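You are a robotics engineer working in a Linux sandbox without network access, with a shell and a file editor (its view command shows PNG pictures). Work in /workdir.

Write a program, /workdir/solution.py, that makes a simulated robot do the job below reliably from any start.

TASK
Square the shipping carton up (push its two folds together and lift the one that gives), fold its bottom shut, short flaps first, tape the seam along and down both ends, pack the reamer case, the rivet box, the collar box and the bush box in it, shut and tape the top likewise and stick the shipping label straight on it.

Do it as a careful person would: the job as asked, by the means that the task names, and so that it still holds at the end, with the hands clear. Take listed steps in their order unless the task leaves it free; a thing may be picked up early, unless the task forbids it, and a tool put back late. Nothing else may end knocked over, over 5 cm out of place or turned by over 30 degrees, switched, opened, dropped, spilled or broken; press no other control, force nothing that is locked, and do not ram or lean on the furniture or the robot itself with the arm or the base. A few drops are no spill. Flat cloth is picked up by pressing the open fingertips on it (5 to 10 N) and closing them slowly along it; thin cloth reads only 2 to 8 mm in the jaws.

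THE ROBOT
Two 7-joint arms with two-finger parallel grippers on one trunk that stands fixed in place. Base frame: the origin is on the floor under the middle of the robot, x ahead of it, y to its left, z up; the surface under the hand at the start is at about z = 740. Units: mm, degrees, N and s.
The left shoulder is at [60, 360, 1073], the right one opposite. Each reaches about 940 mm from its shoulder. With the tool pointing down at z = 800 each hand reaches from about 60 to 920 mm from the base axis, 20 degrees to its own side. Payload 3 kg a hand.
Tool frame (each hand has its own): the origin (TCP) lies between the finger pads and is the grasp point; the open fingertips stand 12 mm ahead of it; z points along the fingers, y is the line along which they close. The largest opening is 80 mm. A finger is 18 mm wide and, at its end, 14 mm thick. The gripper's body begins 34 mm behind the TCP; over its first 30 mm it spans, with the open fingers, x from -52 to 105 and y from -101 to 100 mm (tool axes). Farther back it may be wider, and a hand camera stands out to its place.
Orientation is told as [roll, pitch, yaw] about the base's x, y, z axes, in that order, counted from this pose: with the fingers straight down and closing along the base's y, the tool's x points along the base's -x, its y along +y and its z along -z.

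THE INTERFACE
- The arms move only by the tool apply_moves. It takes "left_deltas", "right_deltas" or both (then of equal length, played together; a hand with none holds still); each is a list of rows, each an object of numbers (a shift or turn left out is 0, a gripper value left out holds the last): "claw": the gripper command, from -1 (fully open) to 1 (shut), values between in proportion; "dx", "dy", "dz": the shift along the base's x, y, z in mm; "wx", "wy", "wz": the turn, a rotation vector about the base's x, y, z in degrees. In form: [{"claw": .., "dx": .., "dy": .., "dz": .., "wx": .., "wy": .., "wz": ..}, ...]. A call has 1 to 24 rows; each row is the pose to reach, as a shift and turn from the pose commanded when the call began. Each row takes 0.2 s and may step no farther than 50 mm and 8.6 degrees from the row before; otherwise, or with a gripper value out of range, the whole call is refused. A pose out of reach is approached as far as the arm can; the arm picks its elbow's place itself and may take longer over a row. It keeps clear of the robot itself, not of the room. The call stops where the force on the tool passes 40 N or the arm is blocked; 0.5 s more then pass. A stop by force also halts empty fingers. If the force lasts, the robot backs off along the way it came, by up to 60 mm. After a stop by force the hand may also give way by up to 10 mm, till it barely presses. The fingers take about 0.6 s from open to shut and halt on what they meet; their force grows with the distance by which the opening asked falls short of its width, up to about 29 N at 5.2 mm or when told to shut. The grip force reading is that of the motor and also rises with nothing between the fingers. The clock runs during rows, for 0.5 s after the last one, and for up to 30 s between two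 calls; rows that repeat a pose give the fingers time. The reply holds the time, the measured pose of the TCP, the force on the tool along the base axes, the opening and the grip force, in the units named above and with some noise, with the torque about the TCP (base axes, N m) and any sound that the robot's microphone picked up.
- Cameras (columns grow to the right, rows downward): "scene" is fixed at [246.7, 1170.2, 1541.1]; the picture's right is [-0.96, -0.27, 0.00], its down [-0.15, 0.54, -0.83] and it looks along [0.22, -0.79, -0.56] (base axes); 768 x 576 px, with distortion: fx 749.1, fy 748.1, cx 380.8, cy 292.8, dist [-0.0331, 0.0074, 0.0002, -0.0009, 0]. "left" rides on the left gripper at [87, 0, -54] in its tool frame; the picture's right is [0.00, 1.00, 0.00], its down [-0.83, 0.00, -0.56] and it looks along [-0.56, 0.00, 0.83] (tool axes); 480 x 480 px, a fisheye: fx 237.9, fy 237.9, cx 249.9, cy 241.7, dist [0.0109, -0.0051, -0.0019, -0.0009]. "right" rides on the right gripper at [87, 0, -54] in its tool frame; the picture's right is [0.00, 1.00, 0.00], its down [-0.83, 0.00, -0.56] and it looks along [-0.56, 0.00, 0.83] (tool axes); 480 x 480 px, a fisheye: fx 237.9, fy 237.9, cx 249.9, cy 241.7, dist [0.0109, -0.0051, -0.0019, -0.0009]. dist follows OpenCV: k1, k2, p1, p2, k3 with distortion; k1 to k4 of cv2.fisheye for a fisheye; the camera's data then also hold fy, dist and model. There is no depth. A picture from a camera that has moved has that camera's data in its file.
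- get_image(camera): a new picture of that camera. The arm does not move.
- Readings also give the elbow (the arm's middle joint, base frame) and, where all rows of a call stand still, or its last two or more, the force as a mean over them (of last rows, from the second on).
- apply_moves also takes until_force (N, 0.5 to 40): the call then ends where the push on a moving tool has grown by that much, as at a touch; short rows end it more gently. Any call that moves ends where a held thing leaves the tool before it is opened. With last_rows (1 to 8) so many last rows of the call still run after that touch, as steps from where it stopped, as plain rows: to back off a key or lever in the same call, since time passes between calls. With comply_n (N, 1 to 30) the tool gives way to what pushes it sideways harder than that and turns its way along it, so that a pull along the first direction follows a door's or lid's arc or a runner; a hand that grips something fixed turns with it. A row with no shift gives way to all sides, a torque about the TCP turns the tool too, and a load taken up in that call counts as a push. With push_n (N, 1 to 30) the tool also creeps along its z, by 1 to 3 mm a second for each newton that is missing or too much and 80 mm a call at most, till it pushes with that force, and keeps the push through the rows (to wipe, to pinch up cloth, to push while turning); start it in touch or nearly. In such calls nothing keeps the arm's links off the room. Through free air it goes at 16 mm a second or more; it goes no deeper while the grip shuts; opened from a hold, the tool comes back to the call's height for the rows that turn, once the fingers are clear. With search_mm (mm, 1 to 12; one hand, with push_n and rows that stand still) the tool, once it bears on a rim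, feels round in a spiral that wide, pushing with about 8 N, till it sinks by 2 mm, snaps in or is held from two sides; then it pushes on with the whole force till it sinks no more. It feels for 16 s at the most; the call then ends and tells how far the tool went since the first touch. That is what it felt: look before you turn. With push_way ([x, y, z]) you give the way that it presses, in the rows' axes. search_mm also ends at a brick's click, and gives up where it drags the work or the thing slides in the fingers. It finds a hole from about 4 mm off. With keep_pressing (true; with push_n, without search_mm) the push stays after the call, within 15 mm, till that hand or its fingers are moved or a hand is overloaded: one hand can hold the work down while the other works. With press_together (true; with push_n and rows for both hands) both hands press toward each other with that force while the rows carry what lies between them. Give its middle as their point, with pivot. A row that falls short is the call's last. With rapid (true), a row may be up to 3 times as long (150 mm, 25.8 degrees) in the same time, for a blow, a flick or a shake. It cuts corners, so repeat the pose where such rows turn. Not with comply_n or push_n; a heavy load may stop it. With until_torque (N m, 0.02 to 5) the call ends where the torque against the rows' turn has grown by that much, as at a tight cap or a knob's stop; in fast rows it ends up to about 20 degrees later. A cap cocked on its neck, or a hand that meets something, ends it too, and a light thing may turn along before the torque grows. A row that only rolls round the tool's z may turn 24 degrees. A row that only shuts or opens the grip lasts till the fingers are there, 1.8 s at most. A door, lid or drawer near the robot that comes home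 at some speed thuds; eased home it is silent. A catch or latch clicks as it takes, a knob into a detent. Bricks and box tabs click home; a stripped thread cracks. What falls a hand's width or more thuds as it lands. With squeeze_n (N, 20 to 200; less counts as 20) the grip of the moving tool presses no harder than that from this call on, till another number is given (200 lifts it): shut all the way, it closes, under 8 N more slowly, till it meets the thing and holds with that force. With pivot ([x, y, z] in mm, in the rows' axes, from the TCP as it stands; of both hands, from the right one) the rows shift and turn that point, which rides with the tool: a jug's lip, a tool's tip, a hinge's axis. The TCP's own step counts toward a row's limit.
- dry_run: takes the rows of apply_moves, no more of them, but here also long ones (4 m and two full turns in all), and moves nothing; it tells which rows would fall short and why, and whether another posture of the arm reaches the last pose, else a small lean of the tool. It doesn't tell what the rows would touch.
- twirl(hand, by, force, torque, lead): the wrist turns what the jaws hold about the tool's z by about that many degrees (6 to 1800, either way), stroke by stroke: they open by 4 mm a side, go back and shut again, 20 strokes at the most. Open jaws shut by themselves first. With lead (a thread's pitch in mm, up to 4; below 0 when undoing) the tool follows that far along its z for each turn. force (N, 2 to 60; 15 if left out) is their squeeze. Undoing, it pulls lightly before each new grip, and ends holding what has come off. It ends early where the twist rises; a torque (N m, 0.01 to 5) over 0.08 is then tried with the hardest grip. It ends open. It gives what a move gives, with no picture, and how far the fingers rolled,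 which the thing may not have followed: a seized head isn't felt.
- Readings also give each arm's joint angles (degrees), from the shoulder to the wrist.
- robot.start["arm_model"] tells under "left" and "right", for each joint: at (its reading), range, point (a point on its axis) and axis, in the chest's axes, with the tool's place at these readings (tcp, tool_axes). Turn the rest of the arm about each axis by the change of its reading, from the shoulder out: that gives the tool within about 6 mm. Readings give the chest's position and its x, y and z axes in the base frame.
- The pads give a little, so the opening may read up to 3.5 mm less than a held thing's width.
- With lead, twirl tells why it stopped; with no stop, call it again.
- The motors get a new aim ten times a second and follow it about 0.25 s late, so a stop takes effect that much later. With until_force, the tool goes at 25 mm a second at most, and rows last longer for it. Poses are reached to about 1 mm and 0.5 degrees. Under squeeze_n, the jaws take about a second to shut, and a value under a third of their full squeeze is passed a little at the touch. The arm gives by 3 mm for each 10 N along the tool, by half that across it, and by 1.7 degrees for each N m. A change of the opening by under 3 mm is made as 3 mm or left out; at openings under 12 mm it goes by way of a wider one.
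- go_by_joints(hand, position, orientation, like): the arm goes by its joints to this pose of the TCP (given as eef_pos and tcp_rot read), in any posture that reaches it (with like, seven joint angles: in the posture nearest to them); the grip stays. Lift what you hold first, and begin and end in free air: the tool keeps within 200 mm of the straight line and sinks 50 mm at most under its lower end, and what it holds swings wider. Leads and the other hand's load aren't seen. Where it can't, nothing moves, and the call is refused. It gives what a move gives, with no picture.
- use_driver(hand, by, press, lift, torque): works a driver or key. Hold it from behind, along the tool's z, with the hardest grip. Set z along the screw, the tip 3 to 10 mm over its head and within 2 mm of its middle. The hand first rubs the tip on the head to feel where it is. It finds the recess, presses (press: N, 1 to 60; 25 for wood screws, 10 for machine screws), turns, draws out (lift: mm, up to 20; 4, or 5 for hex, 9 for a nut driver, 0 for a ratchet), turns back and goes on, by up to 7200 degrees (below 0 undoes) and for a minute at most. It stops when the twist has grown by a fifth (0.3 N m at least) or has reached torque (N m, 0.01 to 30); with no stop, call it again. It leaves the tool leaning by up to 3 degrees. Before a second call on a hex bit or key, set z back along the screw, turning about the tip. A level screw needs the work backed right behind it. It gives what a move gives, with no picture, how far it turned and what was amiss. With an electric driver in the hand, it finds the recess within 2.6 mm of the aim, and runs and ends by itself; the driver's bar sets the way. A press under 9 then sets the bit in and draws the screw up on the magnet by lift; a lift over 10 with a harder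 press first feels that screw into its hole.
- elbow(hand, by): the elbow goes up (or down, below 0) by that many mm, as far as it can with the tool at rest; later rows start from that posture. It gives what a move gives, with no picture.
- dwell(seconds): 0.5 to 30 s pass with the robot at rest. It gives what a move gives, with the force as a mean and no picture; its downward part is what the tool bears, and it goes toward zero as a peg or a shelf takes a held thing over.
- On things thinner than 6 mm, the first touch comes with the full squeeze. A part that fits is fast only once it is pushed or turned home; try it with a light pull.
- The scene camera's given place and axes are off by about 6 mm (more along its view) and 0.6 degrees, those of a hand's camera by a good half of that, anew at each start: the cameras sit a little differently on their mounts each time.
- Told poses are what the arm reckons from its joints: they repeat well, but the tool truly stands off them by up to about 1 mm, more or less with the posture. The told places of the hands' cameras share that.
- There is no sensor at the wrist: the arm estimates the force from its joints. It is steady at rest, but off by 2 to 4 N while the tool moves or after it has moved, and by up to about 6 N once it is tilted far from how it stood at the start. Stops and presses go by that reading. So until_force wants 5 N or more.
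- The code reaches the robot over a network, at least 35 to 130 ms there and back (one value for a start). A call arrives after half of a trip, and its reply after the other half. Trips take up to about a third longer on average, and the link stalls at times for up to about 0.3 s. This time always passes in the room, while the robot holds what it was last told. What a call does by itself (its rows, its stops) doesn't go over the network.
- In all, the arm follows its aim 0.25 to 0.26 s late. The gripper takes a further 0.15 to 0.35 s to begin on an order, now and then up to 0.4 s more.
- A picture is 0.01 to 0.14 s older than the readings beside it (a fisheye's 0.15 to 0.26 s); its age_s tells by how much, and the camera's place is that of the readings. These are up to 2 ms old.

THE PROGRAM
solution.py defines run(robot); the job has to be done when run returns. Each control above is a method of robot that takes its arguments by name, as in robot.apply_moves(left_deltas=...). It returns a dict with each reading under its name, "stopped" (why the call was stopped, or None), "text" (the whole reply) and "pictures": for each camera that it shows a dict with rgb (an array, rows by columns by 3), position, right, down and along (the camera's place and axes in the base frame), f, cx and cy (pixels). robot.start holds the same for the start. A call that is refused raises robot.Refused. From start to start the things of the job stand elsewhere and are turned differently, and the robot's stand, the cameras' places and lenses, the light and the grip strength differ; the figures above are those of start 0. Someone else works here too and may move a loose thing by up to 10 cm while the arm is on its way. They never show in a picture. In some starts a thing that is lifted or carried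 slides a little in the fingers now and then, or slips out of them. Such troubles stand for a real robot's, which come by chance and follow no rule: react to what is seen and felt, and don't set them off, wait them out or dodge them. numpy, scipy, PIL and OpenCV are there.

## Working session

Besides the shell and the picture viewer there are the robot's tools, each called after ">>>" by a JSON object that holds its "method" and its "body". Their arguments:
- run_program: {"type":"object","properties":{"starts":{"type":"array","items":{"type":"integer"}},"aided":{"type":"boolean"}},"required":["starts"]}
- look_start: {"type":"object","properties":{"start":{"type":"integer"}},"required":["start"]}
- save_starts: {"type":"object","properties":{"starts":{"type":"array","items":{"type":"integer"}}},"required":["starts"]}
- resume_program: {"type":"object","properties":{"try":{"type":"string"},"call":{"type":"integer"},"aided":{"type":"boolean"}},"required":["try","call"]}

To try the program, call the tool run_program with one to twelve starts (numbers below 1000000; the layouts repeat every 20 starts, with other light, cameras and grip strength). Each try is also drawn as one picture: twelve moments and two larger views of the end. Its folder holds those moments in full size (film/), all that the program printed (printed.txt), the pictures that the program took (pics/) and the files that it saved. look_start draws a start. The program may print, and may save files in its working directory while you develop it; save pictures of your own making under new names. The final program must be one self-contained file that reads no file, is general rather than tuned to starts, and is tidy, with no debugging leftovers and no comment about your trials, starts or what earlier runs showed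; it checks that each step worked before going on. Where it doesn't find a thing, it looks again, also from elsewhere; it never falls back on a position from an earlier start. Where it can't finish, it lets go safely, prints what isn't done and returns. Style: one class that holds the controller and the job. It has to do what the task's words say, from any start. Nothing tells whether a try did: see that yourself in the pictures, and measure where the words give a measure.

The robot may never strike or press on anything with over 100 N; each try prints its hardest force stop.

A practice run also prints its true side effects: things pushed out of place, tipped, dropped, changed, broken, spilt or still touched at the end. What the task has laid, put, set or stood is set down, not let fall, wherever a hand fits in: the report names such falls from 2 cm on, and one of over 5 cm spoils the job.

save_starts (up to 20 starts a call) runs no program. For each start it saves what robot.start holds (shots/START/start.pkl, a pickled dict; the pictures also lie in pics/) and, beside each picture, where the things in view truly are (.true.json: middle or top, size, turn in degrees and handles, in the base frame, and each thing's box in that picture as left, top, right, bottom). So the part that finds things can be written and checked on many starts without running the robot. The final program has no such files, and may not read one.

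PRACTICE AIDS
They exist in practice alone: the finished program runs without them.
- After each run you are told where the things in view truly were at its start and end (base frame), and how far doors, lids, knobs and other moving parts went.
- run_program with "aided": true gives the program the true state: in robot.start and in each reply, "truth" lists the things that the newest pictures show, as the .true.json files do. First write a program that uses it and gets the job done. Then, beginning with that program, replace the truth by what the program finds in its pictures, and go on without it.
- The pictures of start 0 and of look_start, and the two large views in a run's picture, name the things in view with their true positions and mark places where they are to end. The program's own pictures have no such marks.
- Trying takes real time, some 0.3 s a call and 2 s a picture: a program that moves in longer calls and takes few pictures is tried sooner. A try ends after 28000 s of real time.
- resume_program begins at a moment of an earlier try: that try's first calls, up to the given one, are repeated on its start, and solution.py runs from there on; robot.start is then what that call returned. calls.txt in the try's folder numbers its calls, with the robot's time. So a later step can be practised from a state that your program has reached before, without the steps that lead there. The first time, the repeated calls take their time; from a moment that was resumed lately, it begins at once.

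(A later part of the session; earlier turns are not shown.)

View /tmp/a.png

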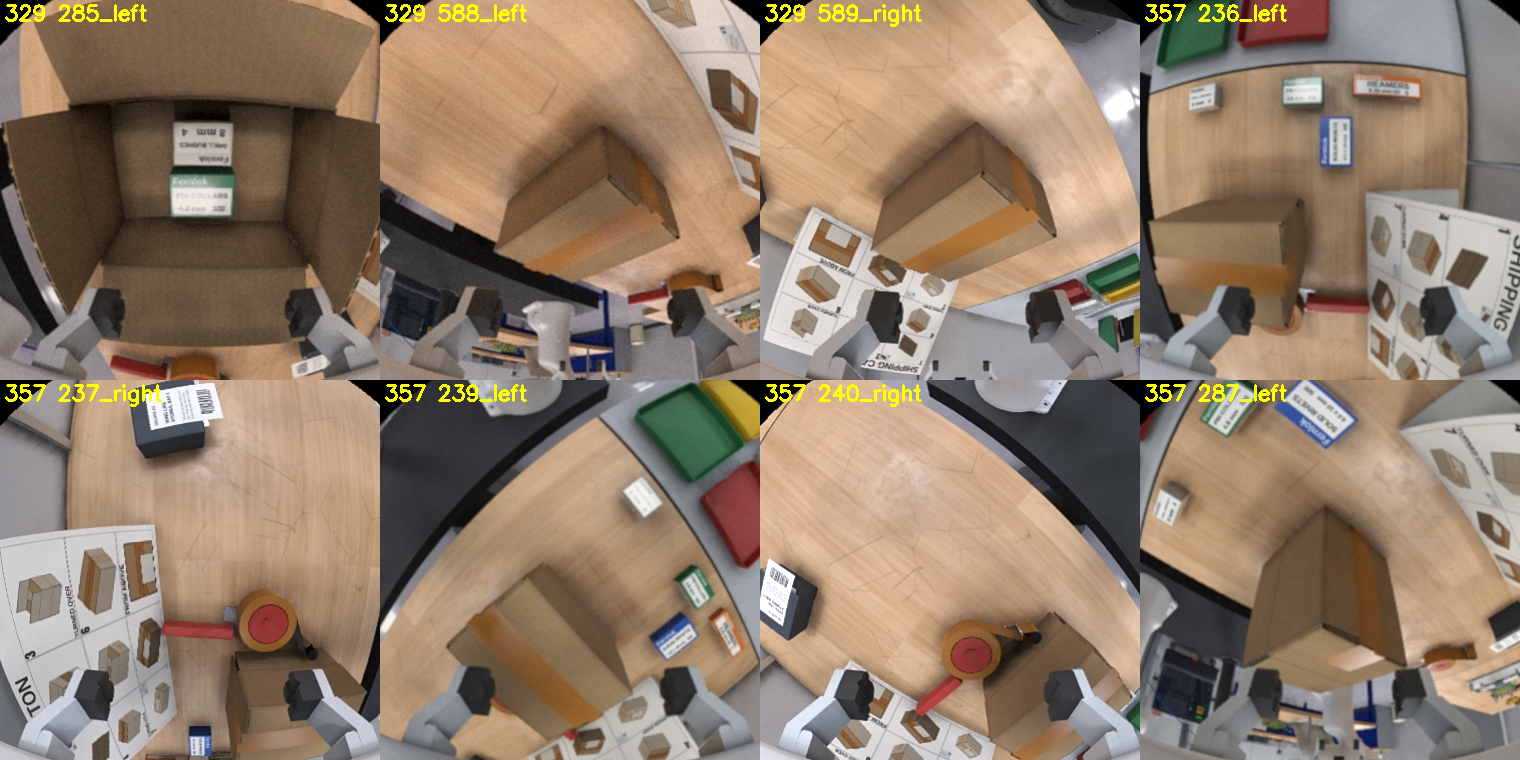

